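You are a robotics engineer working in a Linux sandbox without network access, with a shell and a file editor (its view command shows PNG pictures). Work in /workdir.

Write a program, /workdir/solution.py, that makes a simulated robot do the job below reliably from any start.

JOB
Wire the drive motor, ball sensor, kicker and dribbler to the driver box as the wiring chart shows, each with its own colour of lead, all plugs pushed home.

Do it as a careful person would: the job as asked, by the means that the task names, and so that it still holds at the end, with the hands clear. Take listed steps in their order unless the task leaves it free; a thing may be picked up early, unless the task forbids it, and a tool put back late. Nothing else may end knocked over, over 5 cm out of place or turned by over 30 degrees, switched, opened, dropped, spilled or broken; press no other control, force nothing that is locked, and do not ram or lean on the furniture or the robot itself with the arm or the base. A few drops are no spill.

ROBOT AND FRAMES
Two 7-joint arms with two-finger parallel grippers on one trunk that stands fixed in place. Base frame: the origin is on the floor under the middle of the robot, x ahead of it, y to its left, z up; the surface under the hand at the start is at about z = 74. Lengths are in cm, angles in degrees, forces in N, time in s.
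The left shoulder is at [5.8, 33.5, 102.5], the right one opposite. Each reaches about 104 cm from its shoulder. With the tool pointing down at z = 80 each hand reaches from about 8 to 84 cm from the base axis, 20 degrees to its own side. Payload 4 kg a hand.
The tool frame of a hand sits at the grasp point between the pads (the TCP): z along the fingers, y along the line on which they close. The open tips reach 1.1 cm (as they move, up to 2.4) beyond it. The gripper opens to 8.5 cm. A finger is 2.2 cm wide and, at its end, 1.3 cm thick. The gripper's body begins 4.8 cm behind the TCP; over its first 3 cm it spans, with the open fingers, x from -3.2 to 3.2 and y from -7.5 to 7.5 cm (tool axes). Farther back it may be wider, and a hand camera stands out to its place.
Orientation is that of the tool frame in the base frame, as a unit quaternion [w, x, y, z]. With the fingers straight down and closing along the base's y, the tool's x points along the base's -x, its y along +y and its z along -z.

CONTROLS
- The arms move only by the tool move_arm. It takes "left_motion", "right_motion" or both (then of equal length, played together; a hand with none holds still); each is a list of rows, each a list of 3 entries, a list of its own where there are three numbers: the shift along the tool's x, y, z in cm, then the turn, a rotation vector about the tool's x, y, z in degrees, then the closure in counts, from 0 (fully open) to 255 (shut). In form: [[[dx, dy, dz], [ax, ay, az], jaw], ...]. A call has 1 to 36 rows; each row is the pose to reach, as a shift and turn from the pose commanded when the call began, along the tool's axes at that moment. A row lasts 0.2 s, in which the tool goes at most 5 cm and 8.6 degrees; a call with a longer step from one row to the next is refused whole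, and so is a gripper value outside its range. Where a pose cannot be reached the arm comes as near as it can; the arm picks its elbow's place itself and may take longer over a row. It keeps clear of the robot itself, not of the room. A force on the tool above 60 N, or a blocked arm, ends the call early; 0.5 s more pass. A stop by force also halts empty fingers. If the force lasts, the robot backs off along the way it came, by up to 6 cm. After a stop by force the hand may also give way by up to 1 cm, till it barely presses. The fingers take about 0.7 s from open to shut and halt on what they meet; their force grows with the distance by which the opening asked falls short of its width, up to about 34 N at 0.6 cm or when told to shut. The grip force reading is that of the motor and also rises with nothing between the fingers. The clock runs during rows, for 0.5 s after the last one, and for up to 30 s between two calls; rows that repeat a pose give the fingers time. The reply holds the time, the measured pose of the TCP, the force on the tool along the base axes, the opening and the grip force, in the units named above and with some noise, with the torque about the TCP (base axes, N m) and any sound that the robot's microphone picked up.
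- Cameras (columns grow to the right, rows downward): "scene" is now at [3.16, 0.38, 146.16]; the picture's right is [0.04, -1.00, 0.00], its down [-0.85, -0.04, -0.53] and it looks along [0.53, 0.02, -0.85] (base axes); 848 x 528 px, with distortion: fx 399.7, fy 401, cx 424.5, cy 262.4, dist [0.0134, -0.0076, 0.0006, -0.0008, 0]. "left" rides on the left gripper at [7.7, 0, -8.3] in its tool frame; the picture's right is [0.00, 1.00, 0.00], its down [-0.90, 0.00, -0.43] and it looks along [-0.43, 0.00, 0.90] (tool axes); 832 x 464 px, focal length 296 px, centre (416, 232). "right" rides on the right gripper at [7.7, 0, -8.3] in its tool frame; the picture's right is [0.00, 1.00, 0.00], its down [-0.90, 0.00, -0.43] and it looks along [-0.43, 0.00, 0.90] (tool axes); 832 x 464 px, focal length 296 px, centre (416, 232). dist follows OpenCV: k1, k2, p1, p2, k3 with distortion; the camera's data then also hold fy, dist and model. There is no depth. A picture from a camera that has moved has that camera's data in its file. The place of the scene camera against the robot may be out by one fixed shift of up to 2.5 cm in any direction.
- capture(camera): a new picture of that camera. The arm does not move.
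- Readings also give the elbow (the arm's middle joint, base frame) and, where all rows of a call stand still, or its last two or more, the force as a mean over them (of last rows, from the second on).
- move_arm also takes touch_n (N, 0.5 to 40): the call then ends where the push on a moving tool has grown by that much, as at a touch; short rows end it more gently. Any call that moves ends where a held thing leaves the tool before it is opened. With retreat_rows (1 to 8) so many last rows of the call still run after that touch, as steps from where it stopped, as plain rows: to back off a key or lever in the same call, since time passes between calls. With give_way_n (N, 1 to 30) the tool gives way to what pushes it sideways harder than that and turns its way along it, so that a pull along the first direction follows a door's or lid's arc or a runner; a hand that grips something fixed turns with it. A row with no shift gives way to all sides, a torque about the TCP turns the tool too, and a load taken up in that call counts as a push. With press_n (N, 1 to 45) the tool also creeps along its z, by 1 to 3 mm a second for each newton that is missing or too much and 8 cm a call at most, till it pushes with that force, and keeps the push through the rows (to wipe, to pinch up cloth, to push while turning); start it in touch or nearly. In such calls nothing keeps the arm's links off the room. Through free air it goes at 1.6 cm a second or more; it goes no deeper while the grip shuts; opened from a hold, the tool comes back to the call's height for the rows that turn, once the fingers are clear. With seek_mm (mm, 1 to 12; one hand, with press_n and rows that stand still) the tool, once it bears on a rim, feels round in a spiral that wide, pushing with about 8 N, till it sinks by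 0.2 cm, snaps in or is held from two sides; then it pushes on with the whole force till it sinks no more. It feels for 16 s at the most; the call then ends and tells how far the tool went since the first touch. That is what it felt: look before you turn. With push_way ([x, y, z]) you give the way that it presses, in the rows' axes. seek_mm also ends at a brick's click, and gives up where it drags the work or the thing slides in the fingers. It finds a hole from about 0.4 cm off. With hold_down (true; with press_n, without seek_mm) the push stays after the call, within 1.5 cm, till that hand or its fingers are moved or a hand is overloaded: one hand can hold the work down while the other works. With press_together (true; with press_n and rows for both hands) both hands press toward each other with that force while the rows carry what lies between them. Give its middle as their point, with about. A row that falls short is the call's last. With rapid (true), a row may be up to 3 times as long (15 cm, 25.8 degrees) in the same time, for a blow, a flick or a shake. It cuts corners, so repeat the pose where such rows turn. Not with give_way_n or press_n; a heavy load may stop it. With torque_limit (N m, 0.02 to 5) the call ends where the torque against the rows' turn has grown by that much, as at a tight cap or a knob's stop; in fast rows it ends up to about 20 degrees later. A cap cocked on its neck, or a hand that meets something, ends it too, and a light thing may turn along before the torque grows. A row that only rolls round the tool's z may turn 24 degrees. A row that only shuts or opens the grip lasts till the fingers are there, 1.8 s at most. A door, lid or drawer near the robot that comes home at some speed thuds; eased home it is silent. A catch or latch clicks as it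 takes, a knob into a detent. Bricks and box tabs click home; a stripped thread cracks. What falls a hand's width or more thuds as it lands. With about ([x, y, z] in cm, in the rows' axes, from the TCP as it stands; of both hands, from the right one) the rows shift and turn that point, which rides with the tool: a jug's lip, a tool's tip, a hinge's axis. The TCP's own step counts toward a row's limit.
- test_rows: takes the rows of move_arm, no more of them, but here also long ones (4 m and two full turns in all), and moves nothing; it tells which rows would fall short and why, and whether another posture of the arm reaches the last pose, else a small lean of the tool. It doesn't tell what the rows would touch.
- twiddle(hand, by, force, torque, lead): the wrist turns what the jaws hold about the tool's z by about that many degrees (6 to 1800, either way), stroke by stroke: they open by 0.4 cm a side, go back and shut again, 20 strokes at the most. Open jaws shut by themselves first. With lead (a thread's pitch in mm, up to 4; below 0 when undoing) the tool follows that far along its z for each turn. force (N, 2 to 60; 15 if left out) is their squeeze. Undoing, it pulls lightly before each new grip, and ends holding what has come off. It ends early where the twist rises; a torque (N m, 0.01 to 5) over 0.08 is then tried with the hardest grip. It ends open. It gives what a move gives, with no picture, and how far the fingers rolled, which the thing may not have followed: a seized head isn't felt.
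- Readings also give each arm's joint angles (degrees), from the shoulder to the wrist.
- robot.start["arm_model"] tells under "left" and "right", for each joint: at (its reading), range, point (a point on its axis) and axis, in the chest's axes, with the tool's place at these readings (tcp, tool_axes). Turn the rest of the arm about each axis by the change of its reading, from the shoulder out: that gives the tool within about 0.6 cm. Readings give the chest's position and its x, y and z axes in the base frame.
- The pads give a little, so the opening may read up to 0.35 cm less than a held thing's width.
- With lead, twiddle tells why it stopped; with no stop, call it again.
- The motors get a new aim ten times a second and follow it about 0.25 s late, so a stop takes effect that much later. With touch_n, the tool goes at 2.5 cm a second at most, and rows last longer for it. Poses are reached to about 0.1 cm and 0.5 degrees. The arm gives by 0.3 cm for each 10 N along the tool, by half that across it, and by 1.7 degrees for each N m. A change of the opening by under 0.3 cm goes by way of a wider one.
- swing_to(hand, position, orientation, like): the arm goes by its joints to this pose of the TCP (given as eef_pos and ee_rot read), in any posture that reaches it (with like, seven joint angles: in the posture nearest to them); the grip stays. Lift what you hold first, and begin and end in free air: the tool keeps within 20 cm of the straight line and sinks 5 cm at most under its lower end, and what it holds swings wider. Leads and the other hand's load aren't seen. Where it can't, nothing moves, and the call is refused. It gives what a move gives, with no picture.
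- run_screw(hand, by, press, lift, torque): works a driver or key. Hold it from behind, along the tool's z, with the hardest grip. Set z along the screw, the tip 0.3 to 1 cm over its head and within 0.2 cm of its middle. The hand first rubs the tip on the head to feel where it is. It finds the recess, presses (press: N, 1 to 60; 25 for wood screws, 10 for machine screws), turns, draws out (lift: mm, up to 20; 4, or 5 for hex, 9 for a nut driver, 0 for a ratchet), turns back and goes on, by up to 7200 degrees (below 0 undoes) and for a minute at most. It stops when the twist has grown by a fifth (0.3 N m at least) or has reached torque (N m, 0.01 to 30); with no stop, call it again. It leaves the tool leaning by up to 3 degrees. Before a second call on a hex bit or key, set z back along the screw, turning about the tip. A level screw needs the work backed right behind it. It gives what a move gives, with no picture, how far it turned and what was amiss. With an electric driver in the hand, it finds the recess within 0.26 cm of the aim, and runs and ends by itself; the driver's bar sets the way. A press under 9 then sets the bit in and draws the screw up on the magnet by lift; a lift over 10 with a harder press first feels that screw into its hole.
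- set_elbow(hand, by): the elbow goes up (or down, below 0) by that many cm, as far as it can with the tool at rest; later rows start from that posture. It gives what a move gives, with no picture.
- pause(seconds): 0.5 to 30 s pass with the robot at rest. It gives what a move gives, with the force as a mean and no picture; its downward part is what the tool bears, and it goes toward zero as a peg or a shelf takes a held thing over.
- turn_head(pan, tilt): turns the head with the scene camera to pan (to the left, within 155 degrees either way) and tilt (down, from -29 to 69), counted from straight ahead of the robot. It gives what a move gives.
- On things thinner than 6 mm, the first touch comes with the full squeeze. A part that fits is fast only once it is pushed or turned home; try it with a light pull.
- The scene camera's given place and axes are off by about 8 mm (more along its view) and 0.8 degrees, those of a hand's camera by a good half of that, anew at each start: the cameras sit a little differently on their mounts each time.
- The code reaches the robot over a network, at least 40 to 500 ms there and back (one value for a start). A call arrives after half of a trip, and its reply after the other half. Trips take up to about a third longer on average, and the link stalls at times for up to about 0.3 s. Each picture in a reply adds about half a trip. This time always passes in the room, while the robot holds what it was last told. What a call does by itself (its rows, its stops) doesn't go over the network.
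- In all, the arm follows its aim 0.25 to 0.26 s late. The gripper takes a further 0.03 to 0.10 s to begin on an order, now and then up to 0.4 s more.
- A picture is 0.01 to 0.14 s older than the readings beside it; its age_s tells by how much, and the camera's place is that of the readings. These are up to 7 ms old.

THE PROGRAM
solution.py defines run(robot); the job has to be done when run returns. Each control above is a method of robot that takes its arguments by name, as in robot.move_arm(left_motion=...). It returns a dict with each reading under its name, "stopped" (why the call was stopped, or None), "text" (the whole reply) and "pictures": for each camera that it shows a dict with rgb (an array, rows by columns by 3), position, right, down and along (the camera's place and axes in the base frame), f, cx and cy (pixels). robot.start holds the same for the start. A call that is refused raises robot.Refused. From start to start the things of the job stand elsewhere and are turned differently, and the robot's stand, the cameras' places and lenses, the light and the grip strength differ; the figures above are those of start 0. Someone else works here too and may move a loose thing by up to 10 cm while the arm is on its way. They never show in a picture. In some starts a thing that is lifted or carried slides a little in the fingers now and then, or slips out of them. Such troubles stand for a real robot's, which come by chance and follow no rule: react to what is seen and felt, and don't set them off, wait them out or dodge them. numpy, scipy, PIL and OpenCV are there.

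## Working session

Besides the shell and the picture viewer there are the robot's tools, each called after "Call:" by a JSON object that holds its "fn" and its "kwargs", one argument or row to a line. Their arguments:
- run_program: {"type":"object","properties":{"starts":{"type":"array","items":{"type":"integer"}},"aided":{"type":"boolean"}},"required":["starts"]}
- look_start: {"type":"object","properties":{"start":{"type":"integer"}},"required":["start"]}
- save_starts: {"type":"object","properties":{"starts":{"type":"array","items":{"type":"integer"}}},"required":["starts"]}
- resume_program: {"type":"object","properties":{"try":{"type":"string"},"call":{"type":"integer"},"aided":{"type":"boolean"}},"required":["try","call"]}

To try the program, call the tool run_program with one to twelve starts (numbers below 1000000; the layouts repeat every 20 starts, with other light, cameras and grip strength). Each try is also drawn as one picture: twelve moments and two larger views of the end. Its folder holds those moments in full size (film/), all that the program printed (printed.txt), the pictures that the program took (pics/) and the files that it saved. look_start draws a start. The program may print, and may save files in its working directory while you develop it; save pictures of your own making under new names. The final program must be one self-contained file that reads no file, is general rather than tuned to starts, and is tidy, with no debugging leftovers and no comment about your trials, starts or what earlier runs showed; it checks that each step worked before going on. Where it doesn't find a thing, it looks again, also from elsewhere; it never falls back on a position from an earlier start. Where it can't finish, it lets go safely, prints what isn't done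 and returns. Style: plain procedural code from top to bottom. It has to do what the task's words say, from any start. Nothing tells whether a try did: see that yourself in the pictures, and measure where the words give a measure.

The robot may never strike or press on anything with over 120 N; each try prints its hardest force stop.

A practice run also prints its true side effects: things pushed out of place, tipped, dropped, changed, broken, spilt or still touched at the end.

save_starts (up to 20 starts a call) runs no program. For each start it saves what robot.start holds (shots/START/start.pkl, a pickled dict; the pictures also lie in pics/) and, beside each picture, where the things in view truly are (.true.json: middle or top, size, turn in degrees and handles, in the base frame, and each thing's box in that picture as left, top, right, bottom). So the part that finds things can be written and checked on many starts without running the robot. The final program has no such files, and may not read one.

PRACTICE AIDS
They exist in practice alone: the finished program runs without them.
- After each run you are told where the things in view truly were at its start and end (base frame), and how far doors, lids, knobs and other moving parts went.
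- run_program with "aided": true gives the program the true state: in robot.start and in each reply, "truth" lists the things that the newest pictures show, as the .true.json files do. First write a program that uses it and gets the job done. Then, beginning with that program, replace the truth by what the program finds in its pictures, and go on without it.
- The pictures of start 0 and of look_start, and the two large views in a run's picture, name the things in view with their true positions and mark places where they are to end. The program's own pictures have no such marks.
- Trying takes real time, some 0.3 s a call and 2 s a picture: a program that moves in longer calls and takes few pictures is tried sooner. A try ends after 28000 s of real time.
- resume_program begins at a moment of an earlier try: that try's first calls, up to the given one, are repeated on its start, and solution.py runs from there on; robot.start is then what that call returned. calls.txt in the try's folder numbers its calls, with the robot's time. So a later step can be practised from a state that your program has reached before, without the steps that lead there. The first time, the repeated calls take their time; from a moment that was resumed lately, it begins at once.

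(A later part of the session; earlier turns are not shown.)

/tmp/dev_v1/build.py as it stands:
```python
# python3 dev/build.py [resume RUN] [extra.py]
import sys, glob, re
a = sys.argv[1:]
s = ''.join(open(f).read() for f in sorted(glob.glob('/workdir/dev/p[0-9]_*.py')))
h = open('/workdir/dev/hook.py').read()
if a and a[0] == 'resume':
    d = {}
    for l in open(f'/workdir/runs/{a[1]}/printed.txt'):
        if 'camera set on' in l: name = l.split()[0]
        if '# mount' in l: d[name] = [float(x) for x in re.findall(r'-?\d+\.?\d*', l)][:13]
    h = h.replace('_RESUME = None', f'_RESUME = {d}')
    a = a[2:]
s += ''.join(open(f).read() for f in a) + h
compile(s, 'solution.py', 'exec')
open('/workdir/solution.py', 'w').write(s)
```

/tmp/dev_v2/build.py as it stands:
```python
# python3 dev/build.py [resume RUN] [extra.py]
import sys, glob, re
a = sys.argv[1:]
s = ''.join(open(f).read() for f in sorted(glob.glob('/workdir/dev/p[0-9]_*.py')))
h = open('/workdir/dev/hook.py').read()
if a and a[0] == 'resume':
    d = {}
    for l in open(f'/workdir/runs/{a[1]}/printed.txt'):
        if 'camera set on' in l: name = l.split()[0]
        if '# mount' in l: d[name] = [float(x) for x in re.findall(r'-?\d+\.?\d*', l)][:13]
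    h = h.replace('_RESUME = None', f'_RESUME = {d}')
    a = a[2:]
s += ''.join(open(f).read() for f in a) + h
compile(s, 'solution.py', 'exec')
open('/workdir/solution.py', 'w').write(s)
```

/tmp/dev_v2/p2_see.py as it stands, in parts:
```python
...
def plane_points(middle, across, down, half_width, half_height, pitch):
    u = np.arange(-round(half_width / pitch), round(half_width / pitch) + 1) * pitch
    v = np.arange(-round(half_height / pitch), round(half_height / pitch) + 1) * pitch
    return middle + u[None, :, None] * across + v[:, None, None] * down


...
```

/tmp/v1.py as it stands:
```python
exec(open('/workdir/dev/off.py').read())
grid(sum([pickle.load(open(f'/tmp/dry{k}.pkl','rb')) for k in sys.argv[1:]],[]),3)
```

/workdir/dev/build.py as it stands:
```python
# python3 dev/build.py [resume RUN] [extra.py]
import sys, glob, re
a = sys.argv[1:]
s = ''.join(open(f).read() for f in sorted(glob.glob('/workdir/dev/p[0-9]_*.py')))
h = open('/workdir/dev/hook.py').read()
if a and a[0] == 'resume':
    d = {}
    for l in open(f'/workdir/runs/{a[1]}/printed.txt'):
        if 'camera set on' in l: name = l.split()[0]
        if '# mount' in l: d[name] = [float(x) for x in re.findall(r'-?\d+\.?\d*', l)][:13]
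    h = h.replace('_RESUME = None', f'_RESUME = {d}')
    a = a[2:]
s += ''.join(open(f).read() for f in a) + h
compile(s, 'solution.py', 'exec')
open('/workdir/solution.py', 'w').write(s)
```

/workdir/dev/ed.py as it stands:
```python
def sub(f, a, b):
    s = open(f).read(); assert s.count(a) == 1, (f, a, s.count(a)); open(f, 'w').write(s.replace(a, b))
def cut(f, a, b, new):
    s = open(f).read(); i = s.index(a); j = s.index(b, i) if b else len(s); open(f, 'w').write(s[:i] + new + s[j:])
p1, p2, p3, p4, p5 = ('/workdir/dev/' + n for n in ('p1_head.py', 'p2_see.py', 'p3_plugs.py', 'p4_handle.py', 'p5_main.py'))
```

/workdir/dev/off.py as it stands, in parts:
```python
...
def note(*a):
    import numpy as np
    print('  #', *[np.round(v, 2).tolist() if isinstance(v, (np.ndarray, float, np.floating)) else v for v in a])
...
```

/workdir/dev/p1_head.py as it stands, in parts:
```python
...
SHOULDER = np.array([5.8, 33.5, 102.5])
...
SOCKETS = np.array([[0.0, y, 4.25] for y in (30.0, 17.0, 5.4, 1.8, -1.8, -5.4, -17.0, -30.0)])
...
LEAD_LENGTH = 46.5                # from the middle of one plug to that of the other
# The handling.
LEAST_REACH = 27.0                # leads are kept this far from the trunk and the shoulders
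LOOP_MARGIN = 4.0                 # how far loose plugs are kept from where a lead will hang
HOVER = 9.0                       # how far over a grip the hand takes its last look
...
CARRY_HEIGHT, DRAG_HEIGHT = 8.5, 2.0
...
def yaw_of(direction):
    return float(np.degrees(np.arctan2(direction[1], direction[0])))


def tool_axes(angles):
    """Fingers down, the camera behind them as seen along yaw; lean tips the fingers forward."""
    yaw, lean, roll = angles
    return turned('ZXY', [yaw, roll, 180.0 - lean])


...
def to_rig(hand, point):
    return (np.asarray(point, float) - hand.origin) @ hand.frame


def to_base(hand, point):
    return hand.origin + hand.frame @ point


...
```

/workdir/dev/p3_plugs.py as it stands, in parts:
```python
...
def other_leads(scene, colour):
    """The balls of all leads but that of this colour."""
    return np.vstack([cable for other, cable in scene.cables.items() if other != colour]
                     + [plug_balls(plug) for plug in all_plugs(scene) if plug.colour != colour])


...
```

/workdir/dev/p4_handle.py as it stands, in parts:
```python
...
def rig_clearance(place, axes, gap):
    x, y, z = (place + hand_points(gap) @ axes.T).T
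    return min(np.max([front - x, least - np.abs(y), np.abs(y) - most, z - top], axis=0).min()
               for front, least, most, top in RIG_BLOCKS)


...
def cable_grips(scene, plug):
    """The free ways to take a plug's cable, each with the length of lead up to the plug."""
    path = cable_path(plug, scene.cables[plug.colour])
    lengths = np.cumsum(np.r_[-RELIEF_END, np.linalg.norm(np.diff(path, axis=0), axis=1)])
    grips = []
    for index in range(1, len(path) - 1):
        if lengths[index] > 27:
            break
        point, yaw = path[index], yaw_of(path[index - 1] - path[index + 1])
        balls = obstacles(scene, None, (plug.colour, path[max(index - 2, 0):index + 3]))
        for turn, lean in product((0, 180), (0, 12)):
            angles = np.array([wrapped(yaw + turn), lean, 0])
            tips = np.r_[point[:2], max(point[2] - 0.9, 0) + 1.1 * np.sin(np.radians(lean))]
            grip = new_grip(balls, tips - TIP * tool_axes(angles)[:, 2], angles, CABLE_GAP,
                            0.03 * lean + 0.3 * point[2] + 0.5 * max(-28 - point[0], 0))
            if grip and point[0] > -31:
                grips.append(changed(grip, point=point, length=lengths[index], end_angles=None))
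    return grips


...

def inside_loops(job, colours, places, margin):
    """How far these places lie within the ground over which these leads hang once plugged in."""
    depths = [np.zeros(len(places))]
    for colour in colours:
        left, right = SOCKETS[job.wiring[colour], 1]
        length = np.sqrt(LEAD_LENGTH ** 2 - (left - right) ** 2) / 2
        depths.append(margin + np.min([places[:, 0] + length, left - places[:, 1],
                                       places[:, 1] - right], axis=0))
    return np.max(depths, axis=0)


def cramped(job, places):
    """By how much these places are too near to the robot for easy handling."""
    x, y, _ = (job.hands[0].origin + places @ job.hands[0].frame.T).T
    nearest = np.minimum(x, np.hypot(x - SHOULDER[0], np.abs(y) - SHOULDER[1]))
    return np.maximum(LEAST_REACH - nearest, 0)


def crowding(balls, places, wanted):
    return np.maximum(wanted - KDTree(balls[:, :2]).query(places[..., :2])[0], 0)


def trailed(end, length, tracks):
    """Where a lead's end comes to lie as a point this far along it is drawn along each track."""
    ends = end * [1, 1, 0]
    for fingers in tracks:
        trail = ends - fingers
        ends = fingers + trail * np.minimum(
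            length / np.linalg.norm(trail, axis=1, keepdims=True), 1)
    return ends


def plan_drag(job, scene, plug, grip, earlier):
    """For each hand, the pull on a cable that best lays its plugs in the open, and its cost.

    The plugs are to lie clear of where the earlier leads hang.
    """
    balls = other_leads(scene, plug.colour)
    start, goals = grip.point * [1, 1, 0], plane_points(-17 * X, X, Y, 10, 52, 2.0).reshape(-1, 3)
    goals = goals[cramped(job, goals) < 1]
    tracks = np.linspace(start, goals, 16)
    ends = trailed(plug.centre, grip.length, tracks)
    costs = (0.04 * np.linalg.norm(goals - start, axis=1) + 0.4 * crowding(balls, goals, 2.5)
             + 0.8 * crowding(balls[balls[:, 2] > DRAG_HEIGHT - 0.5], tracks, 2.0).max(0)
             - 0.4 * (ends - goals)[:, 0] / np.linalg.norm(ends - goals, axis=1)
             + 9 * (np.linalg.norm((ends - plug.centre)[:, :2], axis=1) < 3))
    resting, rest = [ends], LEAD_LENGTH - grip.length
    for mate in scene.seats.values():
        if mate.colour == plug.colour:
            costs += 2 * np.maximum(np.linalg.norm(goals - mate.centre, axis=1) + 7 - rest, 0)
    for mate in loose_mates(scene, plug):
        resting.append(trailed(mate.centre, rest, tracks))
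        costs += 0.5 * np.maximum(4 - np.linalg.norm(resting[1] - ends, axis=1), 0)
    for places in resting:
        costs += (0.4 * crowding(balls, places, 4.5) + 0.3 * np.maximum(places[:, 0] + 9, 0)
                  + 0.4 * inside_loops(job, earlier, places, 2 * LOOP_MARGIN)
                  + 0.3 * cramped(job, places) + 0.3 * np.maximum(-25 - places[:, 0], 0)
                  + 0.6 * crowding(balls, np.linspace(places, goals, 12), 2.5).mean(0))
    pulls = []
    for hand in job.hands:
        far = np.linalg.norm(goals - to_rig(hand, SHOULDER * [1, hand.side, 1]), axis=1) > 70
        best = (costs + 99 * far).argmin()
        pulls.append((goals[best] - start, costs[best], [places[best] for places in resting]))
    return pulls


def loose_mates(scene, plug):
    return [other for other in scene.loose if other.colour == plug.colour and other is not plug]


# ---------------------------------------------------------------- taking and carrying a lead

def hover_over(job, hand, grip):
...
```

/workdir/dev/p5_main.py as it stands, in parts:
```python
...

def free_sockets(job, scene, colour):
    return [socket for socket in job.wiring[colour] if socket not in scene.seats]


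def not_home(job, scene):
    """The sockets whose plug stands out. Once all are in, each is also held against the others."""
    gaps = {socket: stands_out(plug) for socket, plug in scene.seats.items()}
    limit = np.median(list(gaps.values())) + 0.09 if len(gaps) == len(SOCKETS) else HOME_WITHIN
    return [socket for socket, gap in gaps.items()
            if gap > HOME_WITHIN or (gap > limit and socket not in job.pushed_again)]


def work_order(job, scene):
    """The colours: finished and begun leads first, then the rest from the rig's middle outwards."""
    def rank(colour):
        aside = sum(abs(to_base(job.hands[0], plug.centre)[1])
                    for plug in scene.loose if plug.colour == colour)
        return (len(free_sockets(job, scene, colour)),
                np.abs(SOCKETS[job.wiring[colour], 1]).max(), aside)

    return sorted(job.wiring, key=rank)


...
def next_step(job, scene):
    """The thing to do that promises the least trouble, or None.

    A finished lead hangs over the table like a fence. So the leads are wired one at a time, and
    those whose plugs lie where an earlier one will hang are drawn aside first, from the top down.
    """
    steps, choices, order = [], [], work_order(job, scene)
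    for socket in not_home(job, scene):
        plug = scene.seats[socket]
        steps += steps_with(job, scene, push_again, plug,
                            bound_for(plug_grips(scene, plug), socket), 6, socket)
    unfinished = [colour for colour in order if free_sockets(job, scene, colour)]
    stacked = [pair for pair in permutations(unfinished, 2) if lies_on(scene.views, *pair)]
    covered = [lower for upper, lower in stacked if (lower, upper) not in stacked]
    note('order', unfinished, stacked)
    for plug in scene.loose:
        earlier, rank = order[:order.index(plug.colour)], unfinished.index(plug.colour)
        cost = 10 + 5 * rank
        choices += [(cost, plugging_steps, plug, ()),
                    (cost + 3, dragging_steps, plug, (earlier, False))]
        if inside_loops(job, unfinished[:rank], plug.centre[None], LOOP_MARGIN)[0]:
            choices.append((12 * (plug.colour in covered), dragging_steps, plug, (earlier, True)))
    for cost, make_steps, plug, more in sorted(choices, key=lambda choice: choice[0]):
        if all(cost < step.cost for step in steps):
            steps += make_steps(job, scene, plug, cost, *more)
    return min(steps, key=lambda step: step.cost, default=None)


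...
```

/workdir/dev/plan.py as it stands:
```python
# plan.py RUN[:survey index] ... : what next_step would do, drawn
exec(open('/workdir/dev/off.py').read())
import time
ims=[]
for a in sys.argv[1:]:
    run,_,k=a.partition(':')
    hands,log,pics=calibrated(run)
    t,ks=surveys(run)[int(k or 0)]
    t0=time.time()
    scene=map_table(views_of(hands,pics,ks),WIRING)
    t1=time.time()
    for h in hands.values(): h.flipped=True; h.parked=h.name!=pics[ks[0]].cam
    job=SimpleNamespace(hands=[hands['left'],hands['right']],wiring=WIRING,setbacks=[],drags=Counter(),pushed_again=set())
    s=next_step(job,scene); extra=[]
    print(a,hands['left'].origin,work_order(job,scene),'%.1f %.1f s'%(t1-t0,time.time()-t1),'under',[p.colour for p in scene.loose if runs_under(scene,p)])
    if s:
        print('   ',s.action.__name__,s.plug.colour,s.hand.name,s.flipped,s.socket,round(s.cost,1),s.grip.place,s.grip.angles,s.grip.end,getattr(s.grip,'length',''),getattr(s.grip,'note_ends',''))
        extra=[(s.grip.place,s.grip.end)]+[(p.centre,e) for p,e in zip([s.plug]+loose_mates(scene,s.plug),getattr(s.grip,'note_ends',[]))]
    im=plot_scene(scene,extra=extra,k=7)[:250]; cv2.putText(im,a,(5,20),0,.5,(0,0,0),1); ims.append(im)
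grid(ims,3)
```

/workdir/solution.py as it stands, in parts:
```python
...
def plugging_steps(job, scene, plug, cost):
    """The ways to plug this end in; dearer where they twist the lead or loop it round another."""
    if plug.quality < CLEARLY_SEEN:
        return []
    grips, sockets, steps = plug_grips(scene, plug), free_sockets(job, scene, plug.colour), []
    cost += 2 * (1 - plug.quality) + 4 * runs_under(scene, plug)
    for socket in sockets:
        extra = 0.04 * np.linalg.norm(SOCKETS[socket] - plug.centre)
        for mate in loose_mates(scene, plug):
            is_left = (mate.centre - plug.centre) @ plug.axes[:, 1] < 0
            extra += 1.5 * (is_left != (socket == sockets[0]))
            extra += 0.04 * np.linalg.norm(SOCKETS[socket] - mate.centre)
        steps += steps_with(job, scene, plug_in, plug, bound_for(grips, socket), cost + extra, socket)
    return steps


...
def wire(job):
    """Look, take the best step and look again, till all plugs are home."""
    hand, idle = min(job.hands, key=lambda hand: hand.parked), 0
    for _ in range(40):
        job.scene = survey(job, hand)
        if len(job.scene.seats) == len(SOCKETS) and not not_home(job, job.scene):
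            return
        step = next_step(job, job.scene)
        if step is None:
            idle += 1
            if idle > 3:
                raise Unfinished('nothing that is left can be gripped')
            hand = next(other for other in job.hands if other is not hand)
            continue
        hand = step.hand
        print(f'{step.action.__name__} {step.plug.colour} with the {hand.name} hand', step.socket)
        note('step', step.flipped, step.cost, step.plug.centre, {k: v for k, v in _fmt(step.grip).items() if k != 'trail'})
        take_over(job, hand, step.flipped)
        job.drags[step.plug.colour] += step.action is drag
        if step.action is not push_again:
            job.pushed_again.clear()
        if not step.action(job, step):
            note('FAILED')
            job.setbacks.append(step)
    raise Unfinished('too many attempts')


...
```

View /workdir/v/a.png

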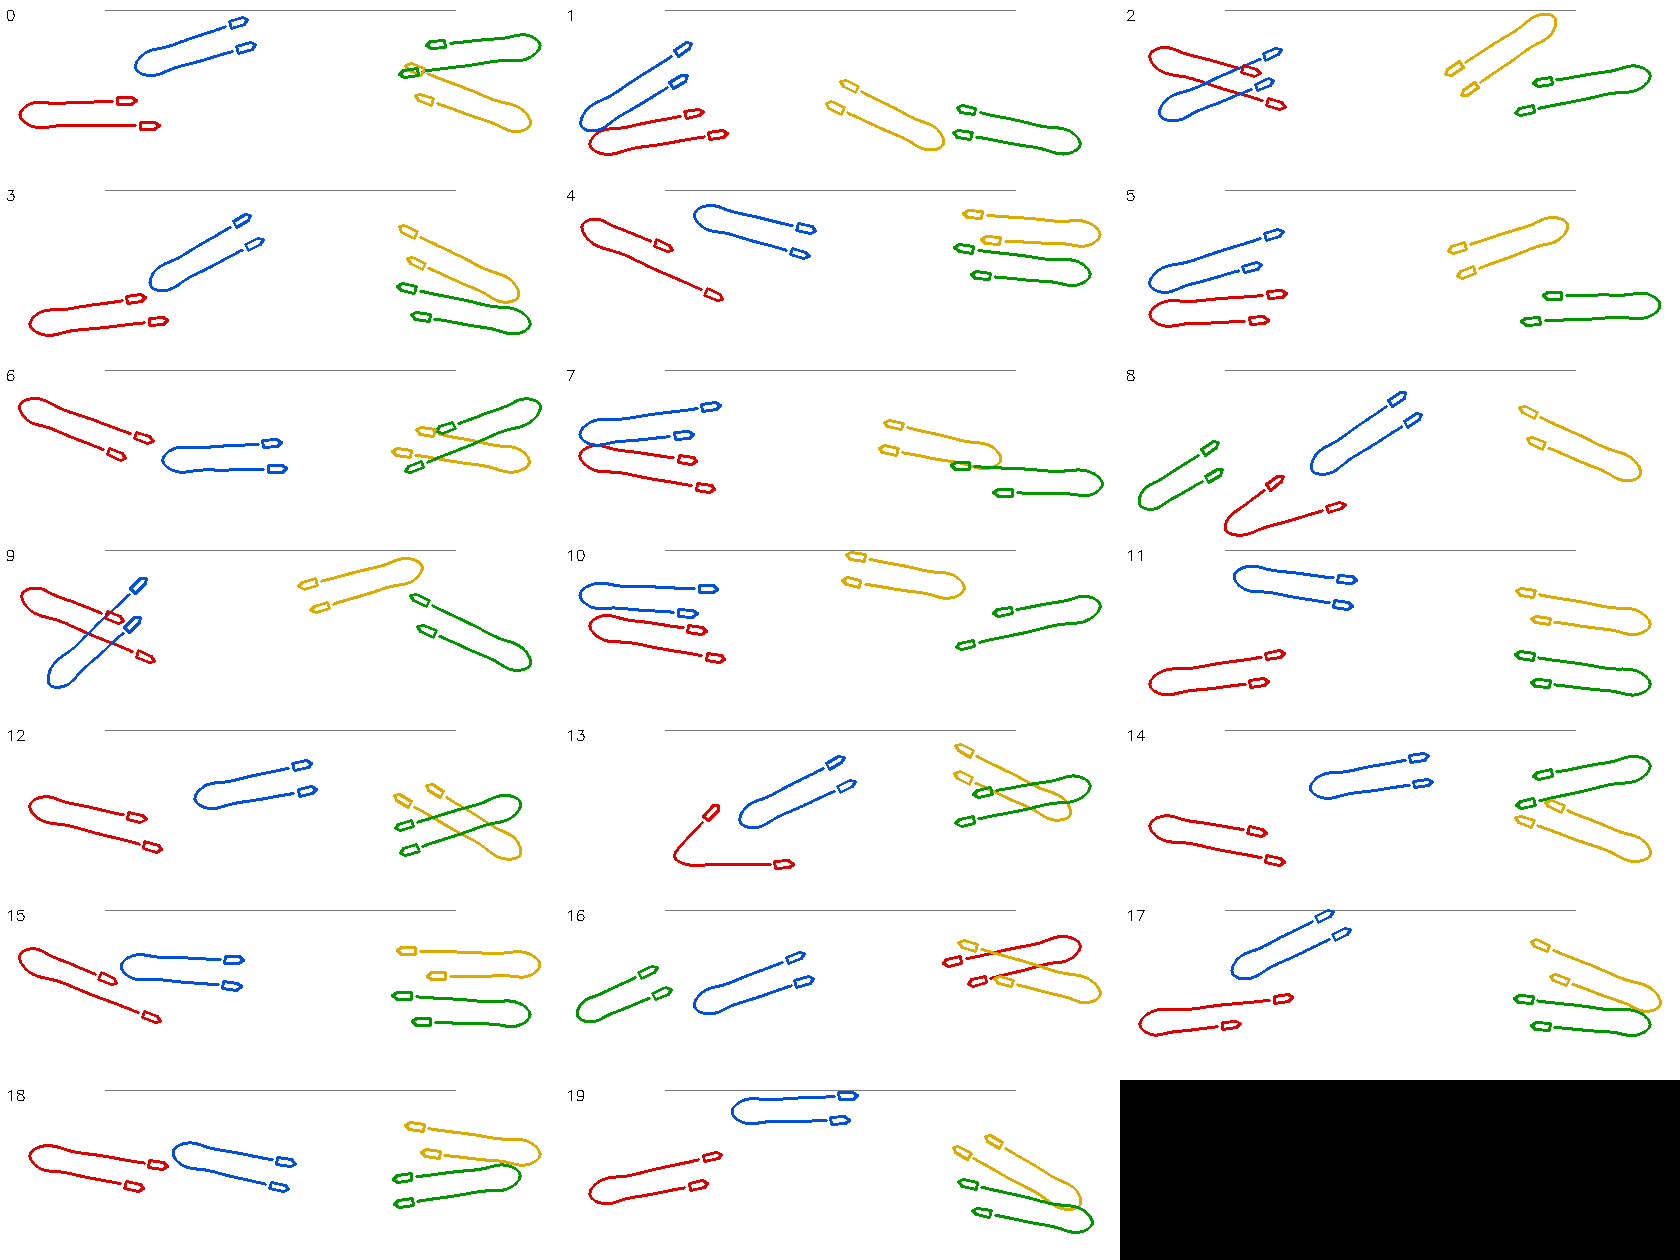

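```bash
cd /workdir; cat > /tmp/ed4.py <<'E'
exec(open('/workdir/dev/ed.py').read())
sub(p1, "LOOP_MARGIN = 4.0 ", "LOOP_MARGIN = 3.5 ")
sub(p1, "LEAST_REACH = 27.0                # leads are kept this far from the trunk and the shoulders\n",
        "EASY_REACH = (26.0, 66.0)         # from a shoulder to what its hand takes from the table\n")
cut(p4, "def inside_loops(", "def crowding(", '''def inside_loops(job, colours, places, margin):
    """How far these places lie within the V that each of these leads makes once plugged in."""
    depths = [np.zeros(len(places))]
    for colour in colours:
        left, right = SOCKETS[job.wiring[colour], 1]
        along = places[:, 0] + np.sqrt(LEAD_LENGTH ** 2 - (left - right) ** 2) / 2
        aside = np.abs(places[:, 1] - (left + right) / 2)
        depths.append(margin + np.min([along, (left - right) / 2 - aside,
                                       0.7 * (2.5 + along - aside)], axis=0))
    return np.max(depths, axis=0)


def out_of_reach(hand, places):
    """By how much these places are too near or too far for a hand to work there with ease."""
    distance = np.linalg.norm((places - to_rig(hand, SHOULDER * [1, hand.side, 1]))[..., :2], axis=-1)
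    return np.abs(distance - np.clip(distance, *EASY_REACH))


def out_of_the_way(job, sockets, places):
    """By how much no one hand can bring a plug from these places to each of these sockets."""
    return np.mean([np.min([out_of_reach(hand, places) + out_of_reach(hand, SOCKETS[socket] - 15 * X)
                            for hand in job.hands], axis=0) for socket in sockets], axis=0)


def hemmed_in(plug):
    """Whether a plug lies so near to the rig that the hand has no room there."""
    axes = tool_axes((yaw_of(plug.axes[:, 0]), 10, 0))
    return rig_clearance(plug.centre - 2.25 * axes[:, 2], axes, 2.0) < 0.3


''')
cut(p4, "def plan_drag(", "def loose_mates", '''def plan_drag(job, scene, plug, grip, earlier):
    """For each hand, the pull on a cable that best lays its plugs in the open, and its cost.

    The plugs are to lie clear of the rig, of the other leads and of where the earlier ones hang.
    """
    balls = other_leads(scene, plug.colour)
    start, goals = grip.point * [1, 1, 0], plane_points(-17 * X, X, Y, 10, 52, 2.0).reshape(-1, 3)
    goals = goals[np.linalg.norm(goals - start, axis=1) < 28]
    tracks = np.linspace(start, goals, 16)
    ends = trailed(plug.centre, grip.length, tracks)
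    costs = (0.05 * np.linalg.norm(goals - start, axis=1) + 0.3 * crowding(balls, goals, 5.0)
             + 0.8 * crowding(balls[balls[:, 2] > DRAG_HEIGHT - 0.5], tracks, 2.0).max(0)
             + 0.3 * crowding(balls, tracks, 3.0).mean(0)
             + 0.4 * np.maximum((goals - ends)[:, 0] / np.linalg.norm(goals - ends, axis=1), 0)
             + 9 * (np.linalg.norm((ends - plug.centre)[:, :2], axis=1) < 3))
    resting, rest = [ends], LEAD_LENGTH - grip.length
    for mate in scene.seats.values():
        if mate.colour == plug.colour:
            costs += 2 * np.maximum(np.linalg.norm(goals - mate.centre, axis=1) + 7 - rest, 0)
    for mate in loose_mates(scene, plug):
        resting.append(trailed(mate.centre, rest, tracks))
        costs += 0.3 * np.maximum(4 - np.linalg.norm(resting[1] - ends, axis=1), 0)
    for places in resting:
        costs += (0.3 * crowding(balls, places, 5.0)
                  + 0.5 * crowding(balls, np.linspace(places, goals, 12), 5.0).mean(0)
                  + 0.6 * np.maximum(places[:, 0] + 7.5, 0) + 0.4 * np.maximum(-27 - places[:, 0], 0)
                  + 0.2 * inside_loops(job, earlier, places, 2 * LOOP_MARGIN)
                  + 0.5 * inside_loops(job, earlier, places, LOOP_MARGIN + 1)
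                  + 0.3 * out_of_the_way(job, free_sockets(job, scene, plug.colour), places))
    pulls = []
    for hand in job.hands:
        total = costs + 2 * out_of_reach(hand, goals)
        pulls.append((goals[total.argmin()] - start, total.min(), [places[total.argmin()] for places in resting]))
    return pulls


def free_sockets(job, scene, colour):
    return [socket for socket in job.wiring[colour] if socket not in scene.seats]


''')
cut(p5, "def free_sockets(", "def not_home", "")
sub(p4, "product((0, 180), (0, 12))", "product((0, 180), (0, 12, -12))")
sub(p4, "1.1 * np.sin(np.radians(lean))]", "1.1 * np.sin(np.radians(abs(lean)))]")
sub(p4, "0.03 * lean + 0.3 * point[2]", "0.03 * abs(lean) + 0.3 * point[2]")
cut(p5, "    def rank(colour):", "    return sorted(job.wiring", '''    def rank(colour):
        plugs = [plug for plug in scene.loose if plug.colour == colour]
        return (len(free_sockets(job, scene, colour)), np.abs(SOCKETS[job.wiring[colour], 1]).max(),
                sum(abs(to_base(job.hands[0], plug.centre)[1]) + 30 * hemmed_in(plug)
                    for plug in plugs))

''')
sub(p5, "        cost = 10 + 5 * rank\n", "        cost = 12 + 10 * rank\n")
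sub(p5, '''        if inside_loops(job, unfinished[:rank], plug.centre[None], LOOP_MARGIN)[0]:
            choices.append((12 * (plug.colour in covered), dragging_steps, plug, (earlier, True)))
''', '''        if (inside_loops(job, unfinished[:rank], plug.centre[None], LOOP_MARGIN)[0]
                or (hemmed_in(plug) and loose_mates(scene, plug))):
            cost = 14 * (plug.colour in covered) + 0.5 * rank
            choices += [(cost, dragging_steps, end, (earlier, True))
                        for end in (plug, *loose_mates(scene, plug))]
''')
E
python3 /tmp/ed4.py
(python3 dev/dry.py 0 1 2 3 4 5 6 7 8 9 > /tmp/d0.txt 2>&1 & python3 dev/dry.py 10 11 12 13 14 15 16 17 18 19 > /tmp/d1.txt 2>&1; wait); cat /tmp/d0.txt /tmp/d1.txt; python3 /tmp/v1.py 0 10
```

```text
0 (54, 0) DbL:2 DrL:3 DgR:8 DgR:6 y5R:13 DyR:16 y1R:14 b2L:14 DbL:18 b6L:16 r0L:14 r3L:13 g7R:14 g4L:14 END
1 (64, -5) DrL:2 DgR:3 DbL:4 y5L:13 y1L:13 b2L:14 DbL:21 b6R:14 r0L:14 r3L:13 g7R:14 g4R:13 END
2 (49, 5) DbL:2 DgR:3 DrL:3 y5R:14 y1R:13 b2L:14 DbL:18 b6L:16 g7R:14 g4R:13 r3Ru:15 DrRu:18 DrL:20 r0L:13 END
3 (64, -10) DyR:2 DgR:2 DrR:3 b2R:13 DbR:16 b6R:14 y5R:14 DyR:20 y1R:14 r3L:14 r0L:13 g7R:14 g4R:13 END
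4 (49, -5) DgR:2 DyR:2 DrR:2 b2L:13 b6L:13 y5R:14 DyR:19 y1R:14 r3L:14 r0L:13 g7R:14 g4L:14 END
5 (59, 5) DbL:2 DgL:2 DrL:2 y5R:14 y1R:14 b2L:14 b6L:14 g4R:15 g7R:13 r3L:15 r0L:13 END
6 (49, 0) DgR:2 DyR:5 b2L:14 b6L:13 y5R:14 y1R:14 r0L:14 r3Ru:14 g7R:14 g4Lu:15 END
7 (54, 10) DbL:2 DrL:2 DgL:3 y5L:13 y1Lu:14 b2L:15 b6L:15 g4R:14 g7R:13 r0L:15 r3Ru:14 END
8 (54, 0) DyR:1 DgR:4 b2R:13 b6R:13 y5R:14 DyR:18 y1R:14 r0L:15 r3L:13 g4L:15 DgL:18 g7Ru:14 END
9 (54, 5) DbL:2 DrL:3 DgR:2 y5R:13 y1R:13 b2L:14 DbL:19 b6L:14 r3L:14 r0L:13 g7R:13 g4R:13 END
10 (54, 0) DyR:2 DrL:2 DgR:3 b2L:13 b6L:13 y5R:14 DyR:18 y1R:15 g7R:14 g4R:13 r0L:14 r3L:13 END
11 (64, -10) DrL:2 DgR:3 DyR:2 b2R:13 b6R:15 y5R:14 y1R:16 r0L:14 r3L:13 g4R:15 g7R:13 END
12 (54, 0) DyR:1 DrL:2 b2L:13 b6L:13 y5R:14 DyR:19 y1R:16 r3L:15 r0L:13 g7R:14 g4Lu:14 END
13 (49, 5) DyR:2 DgL:5 b2L:13 b6L:13 y5R:15 DyR:19 y1L:14 g4R:14 g7R:13 r3Ru:15 DrRu:16 STUCK
14 (54, -10) DyR:1 DrR:2 DgR:3 b2R:13 b6Ru:13 y5R:16 y1R:16 r3L:15 r0L:13 g7R:13 g4R:13 END
15 (54, -5) DyR:2 DrR:2 DgR:2 b2L:13 b6L:13 y5R:14 y1R:14 r3L:15 r0L:13 g7R:14 g4R:13 END
16 (49, 0) DyR:2 DyR:3 DgL:3 DrL:5 b2L:13 b6L:13 y5R:15 DyR:21 y1L:14 g4R:15 g7R:13 r0L:15 r3Ru:14 END
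17 (54, 0) DbL:2 DyR:1 DgR:2 DrR:5 DrR:5 y5R:14 DyR:19 y1Ru:15 b2L:15 DbL:20 b6Ru:14 r3Ru:14 r0L:13 g4Lu:15 g7R:14 END
18 (64, -5) DyR:1 DrL:2 b2L:13 b6Ru:14 y5R:15 y1R:15 r0L:14 r3L:13 g7R:14 g4R:13 END
19 (54, 0) DyR:1 DrL:2 DbL:2 DbL:4 DgR:7 y5R:14 b2L:24 DbL:32 b6L:14 g4R:25 DyR:20 y1R:14 g7R:13 r0L:14 r3L:13 END
```

View /workdir/v/a.png

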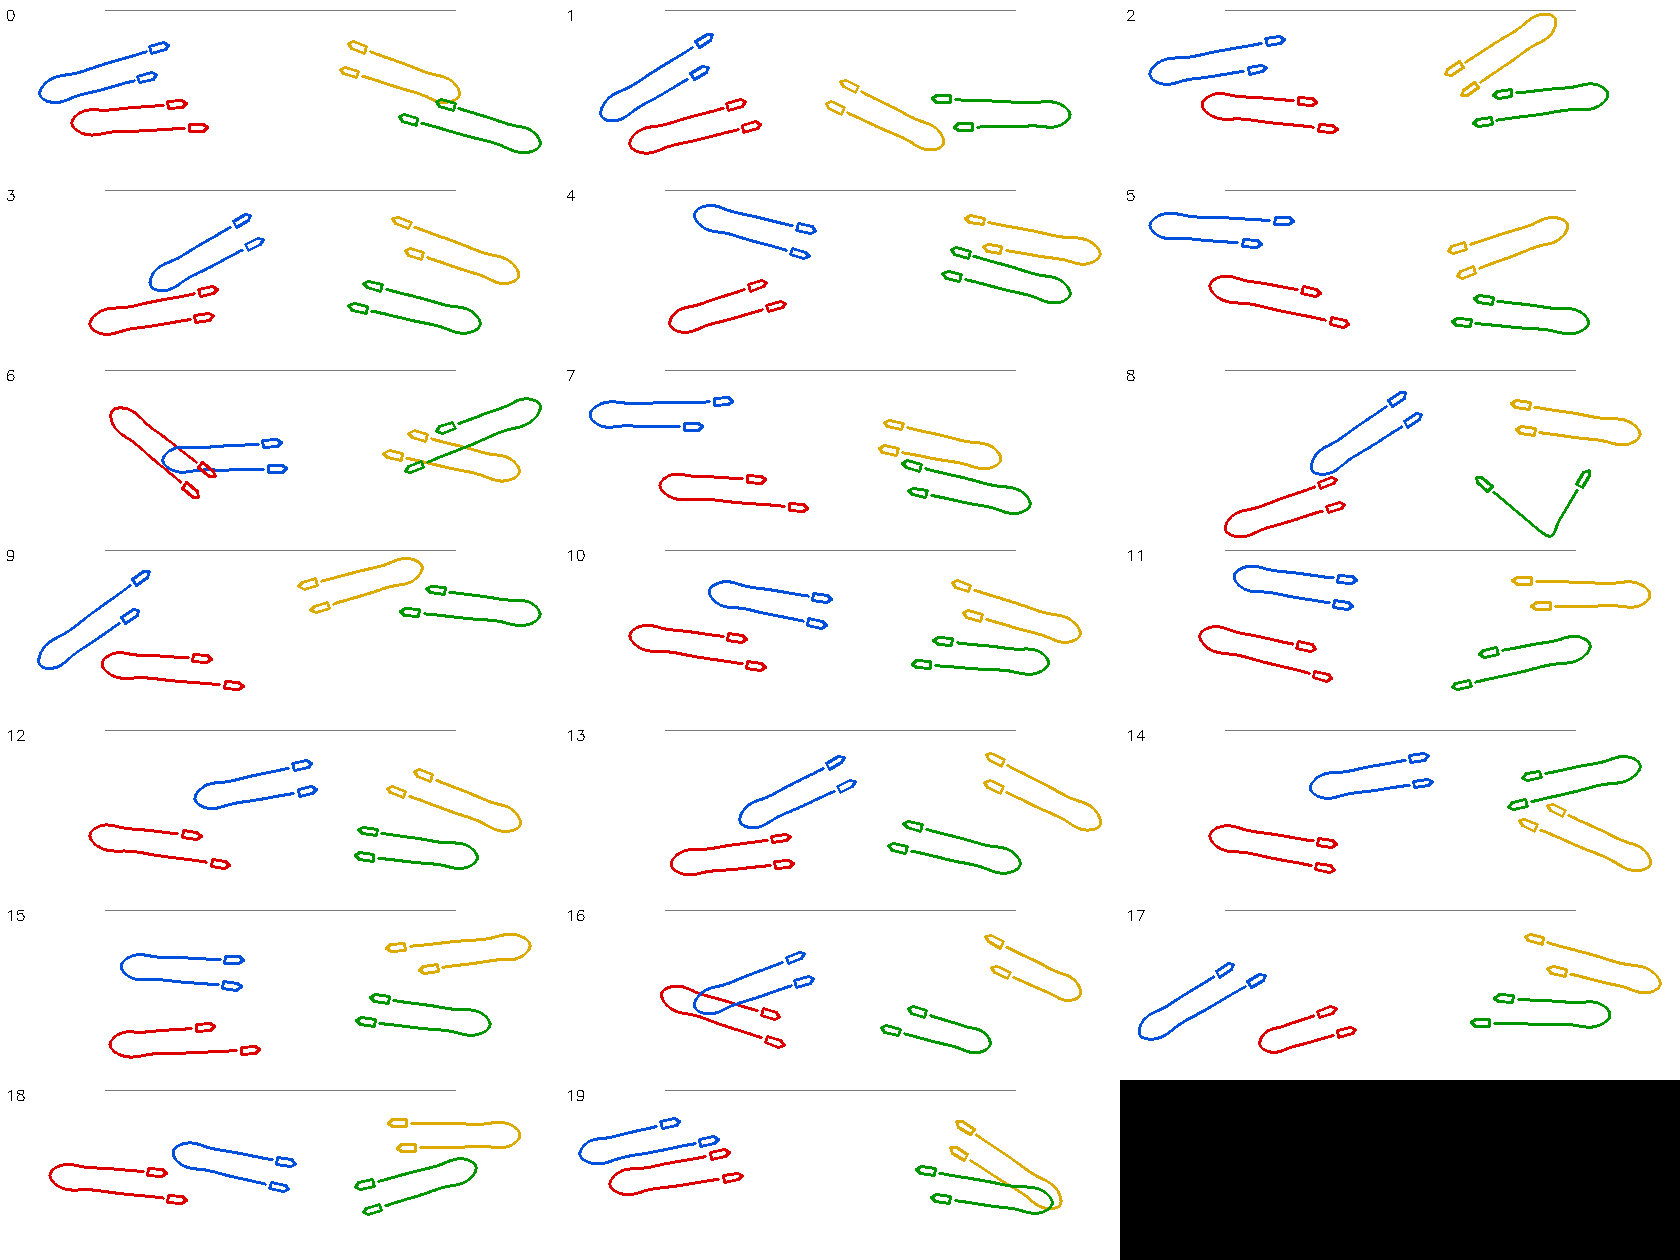

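```bash
cd /workdir; cat > /tmp/ed5.py <<'E'
exec(open('/workdir/dev/ed.py').read())
sub(p5, "30 * hemmed_in(plug)", "99 * hemmed_in(plug)")
sub(p5, '''            is_left = (mate.centre - plug.centre) @ plug.axes[:, 1] < 0
            extra += 1.5 * (is_left != (socket == sockets[0]))
            extra += 0.04 * np.linalg.norm(SOCKETS[socket] - mate.centre)
''', '''            mate_left, socket_left = (np.array([mate.centre, SOCKETS[socket]])
                                      - plug.centre) @ plug.axes[:, 1] > 0
            extra += 1.5 * (mate_left == (socket == sockets[0])) + 1.5 * (mate_left == socket_left)
''')
sub(p5, "range(40)", "range(22)")
E
python3 /tmp/ed5.py; python3 dev/dry.py 19 5; python3 dev/plan.py 013_start0 013_start6 013_start9 013_start6:4 013_start3:5 013_start0:11; python3 dev/build.py; python3 -m pyflakes solution.py 2>/dev/null
```

```text
19 (54, 0) DyR:1 DrL:2 DbL:3 DbL:4 DgR:7 y1R:14 y5R:13 b2L:13 DbL:22 b6L:14 g7R:13 g4R:13 r0L:13 r3L:13 END
5 (59, 5) DbL:2 DgL:2 DrL:2 y5R:13 y1R:14 b2L:13 b6L:14 g7R:13 g4R:13 r0L:13 r3L:13 END
  # order ['yellow', 'blue', 'green', 'red'] [('yellow', 'green')]
013_start0 [53.99  0.01 73.9 ] ['yellow', 'blue', 'green', 'red'] 4.9 35.7 s under []
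    drag blue left True None 1.9 [-12.9   28.46   2.37] [42.63  0.    0.  ] [-17.    48.     2.37] 25.072506800761147 [array([-8.86, 24.28,  0.  ]), array([-12.3 ,  27.09,   0.  ])]
  # order ['blue', 'yellow', 'green', 'red'] [('blue', 'red'), ('yellow', 'green'), ('green', 'yellow')]
013_start6 [48.97  0.01 74.04] ['blue', 'yellow', 'green', 'red'] 4.1 11.9 s under []
    drag green right True None 2.3 [-16.42 -31.32   2.37] [77.27  0.    0.  ] [ -7.   -50.     2.37] 20.31743697710168 [array([-13.77, -30.85,   0.  ]), array([-17.86, -26.17,   0.  ])]
  # order ['yellow', 'blue', 'red', 'green'] [('yellow', 'green')]
013_start9 [53.98  5.06 73.96] ['yellow', 'blue', 'red', 'green'] 3.2 11.8 s under []
    drag blue left True None 1.9 [-4.97 38.28  2.37] [-120.75    0.      0.  ] [-23.    48.     2.37] 20.19372633117058 [array([-11.5,  31.4,   0. ]), array([-7.55, 26.71,  0.  ])]
  # order ['green', 'blue', 'red'] [('blue', 'red')]
013_start6:4 [48.97  0.01 74.04] ['yellow', 'green', 'blue', 'red'] 2.6 0.9 s under ['blue', 'green']
    drag green right True None 18.4 [-12.74  -8.98   2.55] [90.55 12.    0.  ] [ -9.   -22.49   2.55] 17.053127165555697 [array([-16.14,  -6.51,   0.  ])]
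  # order ['green', 'yellow', 'red'] [('green', 'yellow'), ('green', 'red'), ('yellow', 'green'), ('yellow', 'red')]
013_start3:5 [64.03 -9.96 74.  ] ['blue', 'green', 'yellow', 'red'] 2.9 1.0 s under ['red']
    plug_in green right True 7 13.0 [-5.79 -7.54  2.65] [ 6.88 10.71  0.  ] [ -1.6  -30.     6.25]  
Traceback (most recent call last):
  File "/workdir/dev/plan.py", line 8, in <module>
    t,ks=surveys(run)[int(k or 0)]
         ~~~~~~~~~~~~^^^^^^^^^^^^^
IndexError: list index out of range
```

```bash
cd /workdir; cat > /tmp/ed6.py <<'E'
exec(open('/workdir/dev/ed.py').read())
sub(p4, "    return np.maximum(wanted - KDTree(balls[:, :2]).query(places[..., :2])[0], 0)\n",
 "    distance = KDTree(balls[::4, :2]).query(places[..., :2], distance_upper_bound=wanted)[0]\n    return np.maximum(wanted - distance, 0)\n")
cut(p5, "    note('order', unfinished, stacked)\n", "    for cost, make_steps", '''    in_the_way = [plug.colour for plug in scene.loose
                  if (hemmed_in(plug) and loose_mates(scene, plug)) or inside_loops(
                      job, unfinished[:unfinished.index(plug.colour)], plug.centre[None], LOOP_MARGIN)]
    note('order', unfinished, stacked, in_the_way)
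    for plug in scene.loose:
        earlier, rank = order[:order.index(plug.colour)], unfinished.index(plug.colour)
        choices += [(12 + 10 * rank, plugging_steps, plug, ()),
                    (15 + 10 * rank, dragging_steps, plug, (earlier, False))]
        if plug.colour in in_the_way:
            cost = 14 * (plug.colour in covered) + rank
            choices.append((cost, dragging_steps, plug, (earlier, True)))
''')
E
python3 /tmp/ed6.py; python3 dev/plan.py 013_start0 013_start6; python3 dev/build.py
```

```text
  # order ['yellow', 'blue', 'green', 'red'] [('yellow', 'green')] ['red', 'red', 'blue', 'blue', 'green', 'green']
013_start0 [53.99  0.01 73.9 ] ['yellow', 'blue', 'green', 'red'] 5.5 5.0 s under []
    drag blue left True None 2.4 [-12.9   28.46   2.37] [42.63  0.    0.  ] [-17.    48.     2.37] 25.072506800761147 [array([-8.86, 24.28,  0.  ]), array([-12.3 ,  27.09,   0.  ])]
  # order ['blue', 'yellow', 'green', 'red'] [('blue', 'red'), ('yellow', 'green'), ('green', 'yellow')] ['yellow', 'yellow', 'green']
013_start6 [48.97  0.01 74.04] ['blue', 'yellow', 'green', 'red'] 3.3 9.3 s under []
    drag green right True None 3.3 [-16.42 -31.32   2.37] [77.27  0.    0.  ] [ -7.   -50.     2.37] 20.31743697710168 [array([-13.77, -30.85,   0.  ]), array([-17.86, -26.17,   0.  ])]
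```

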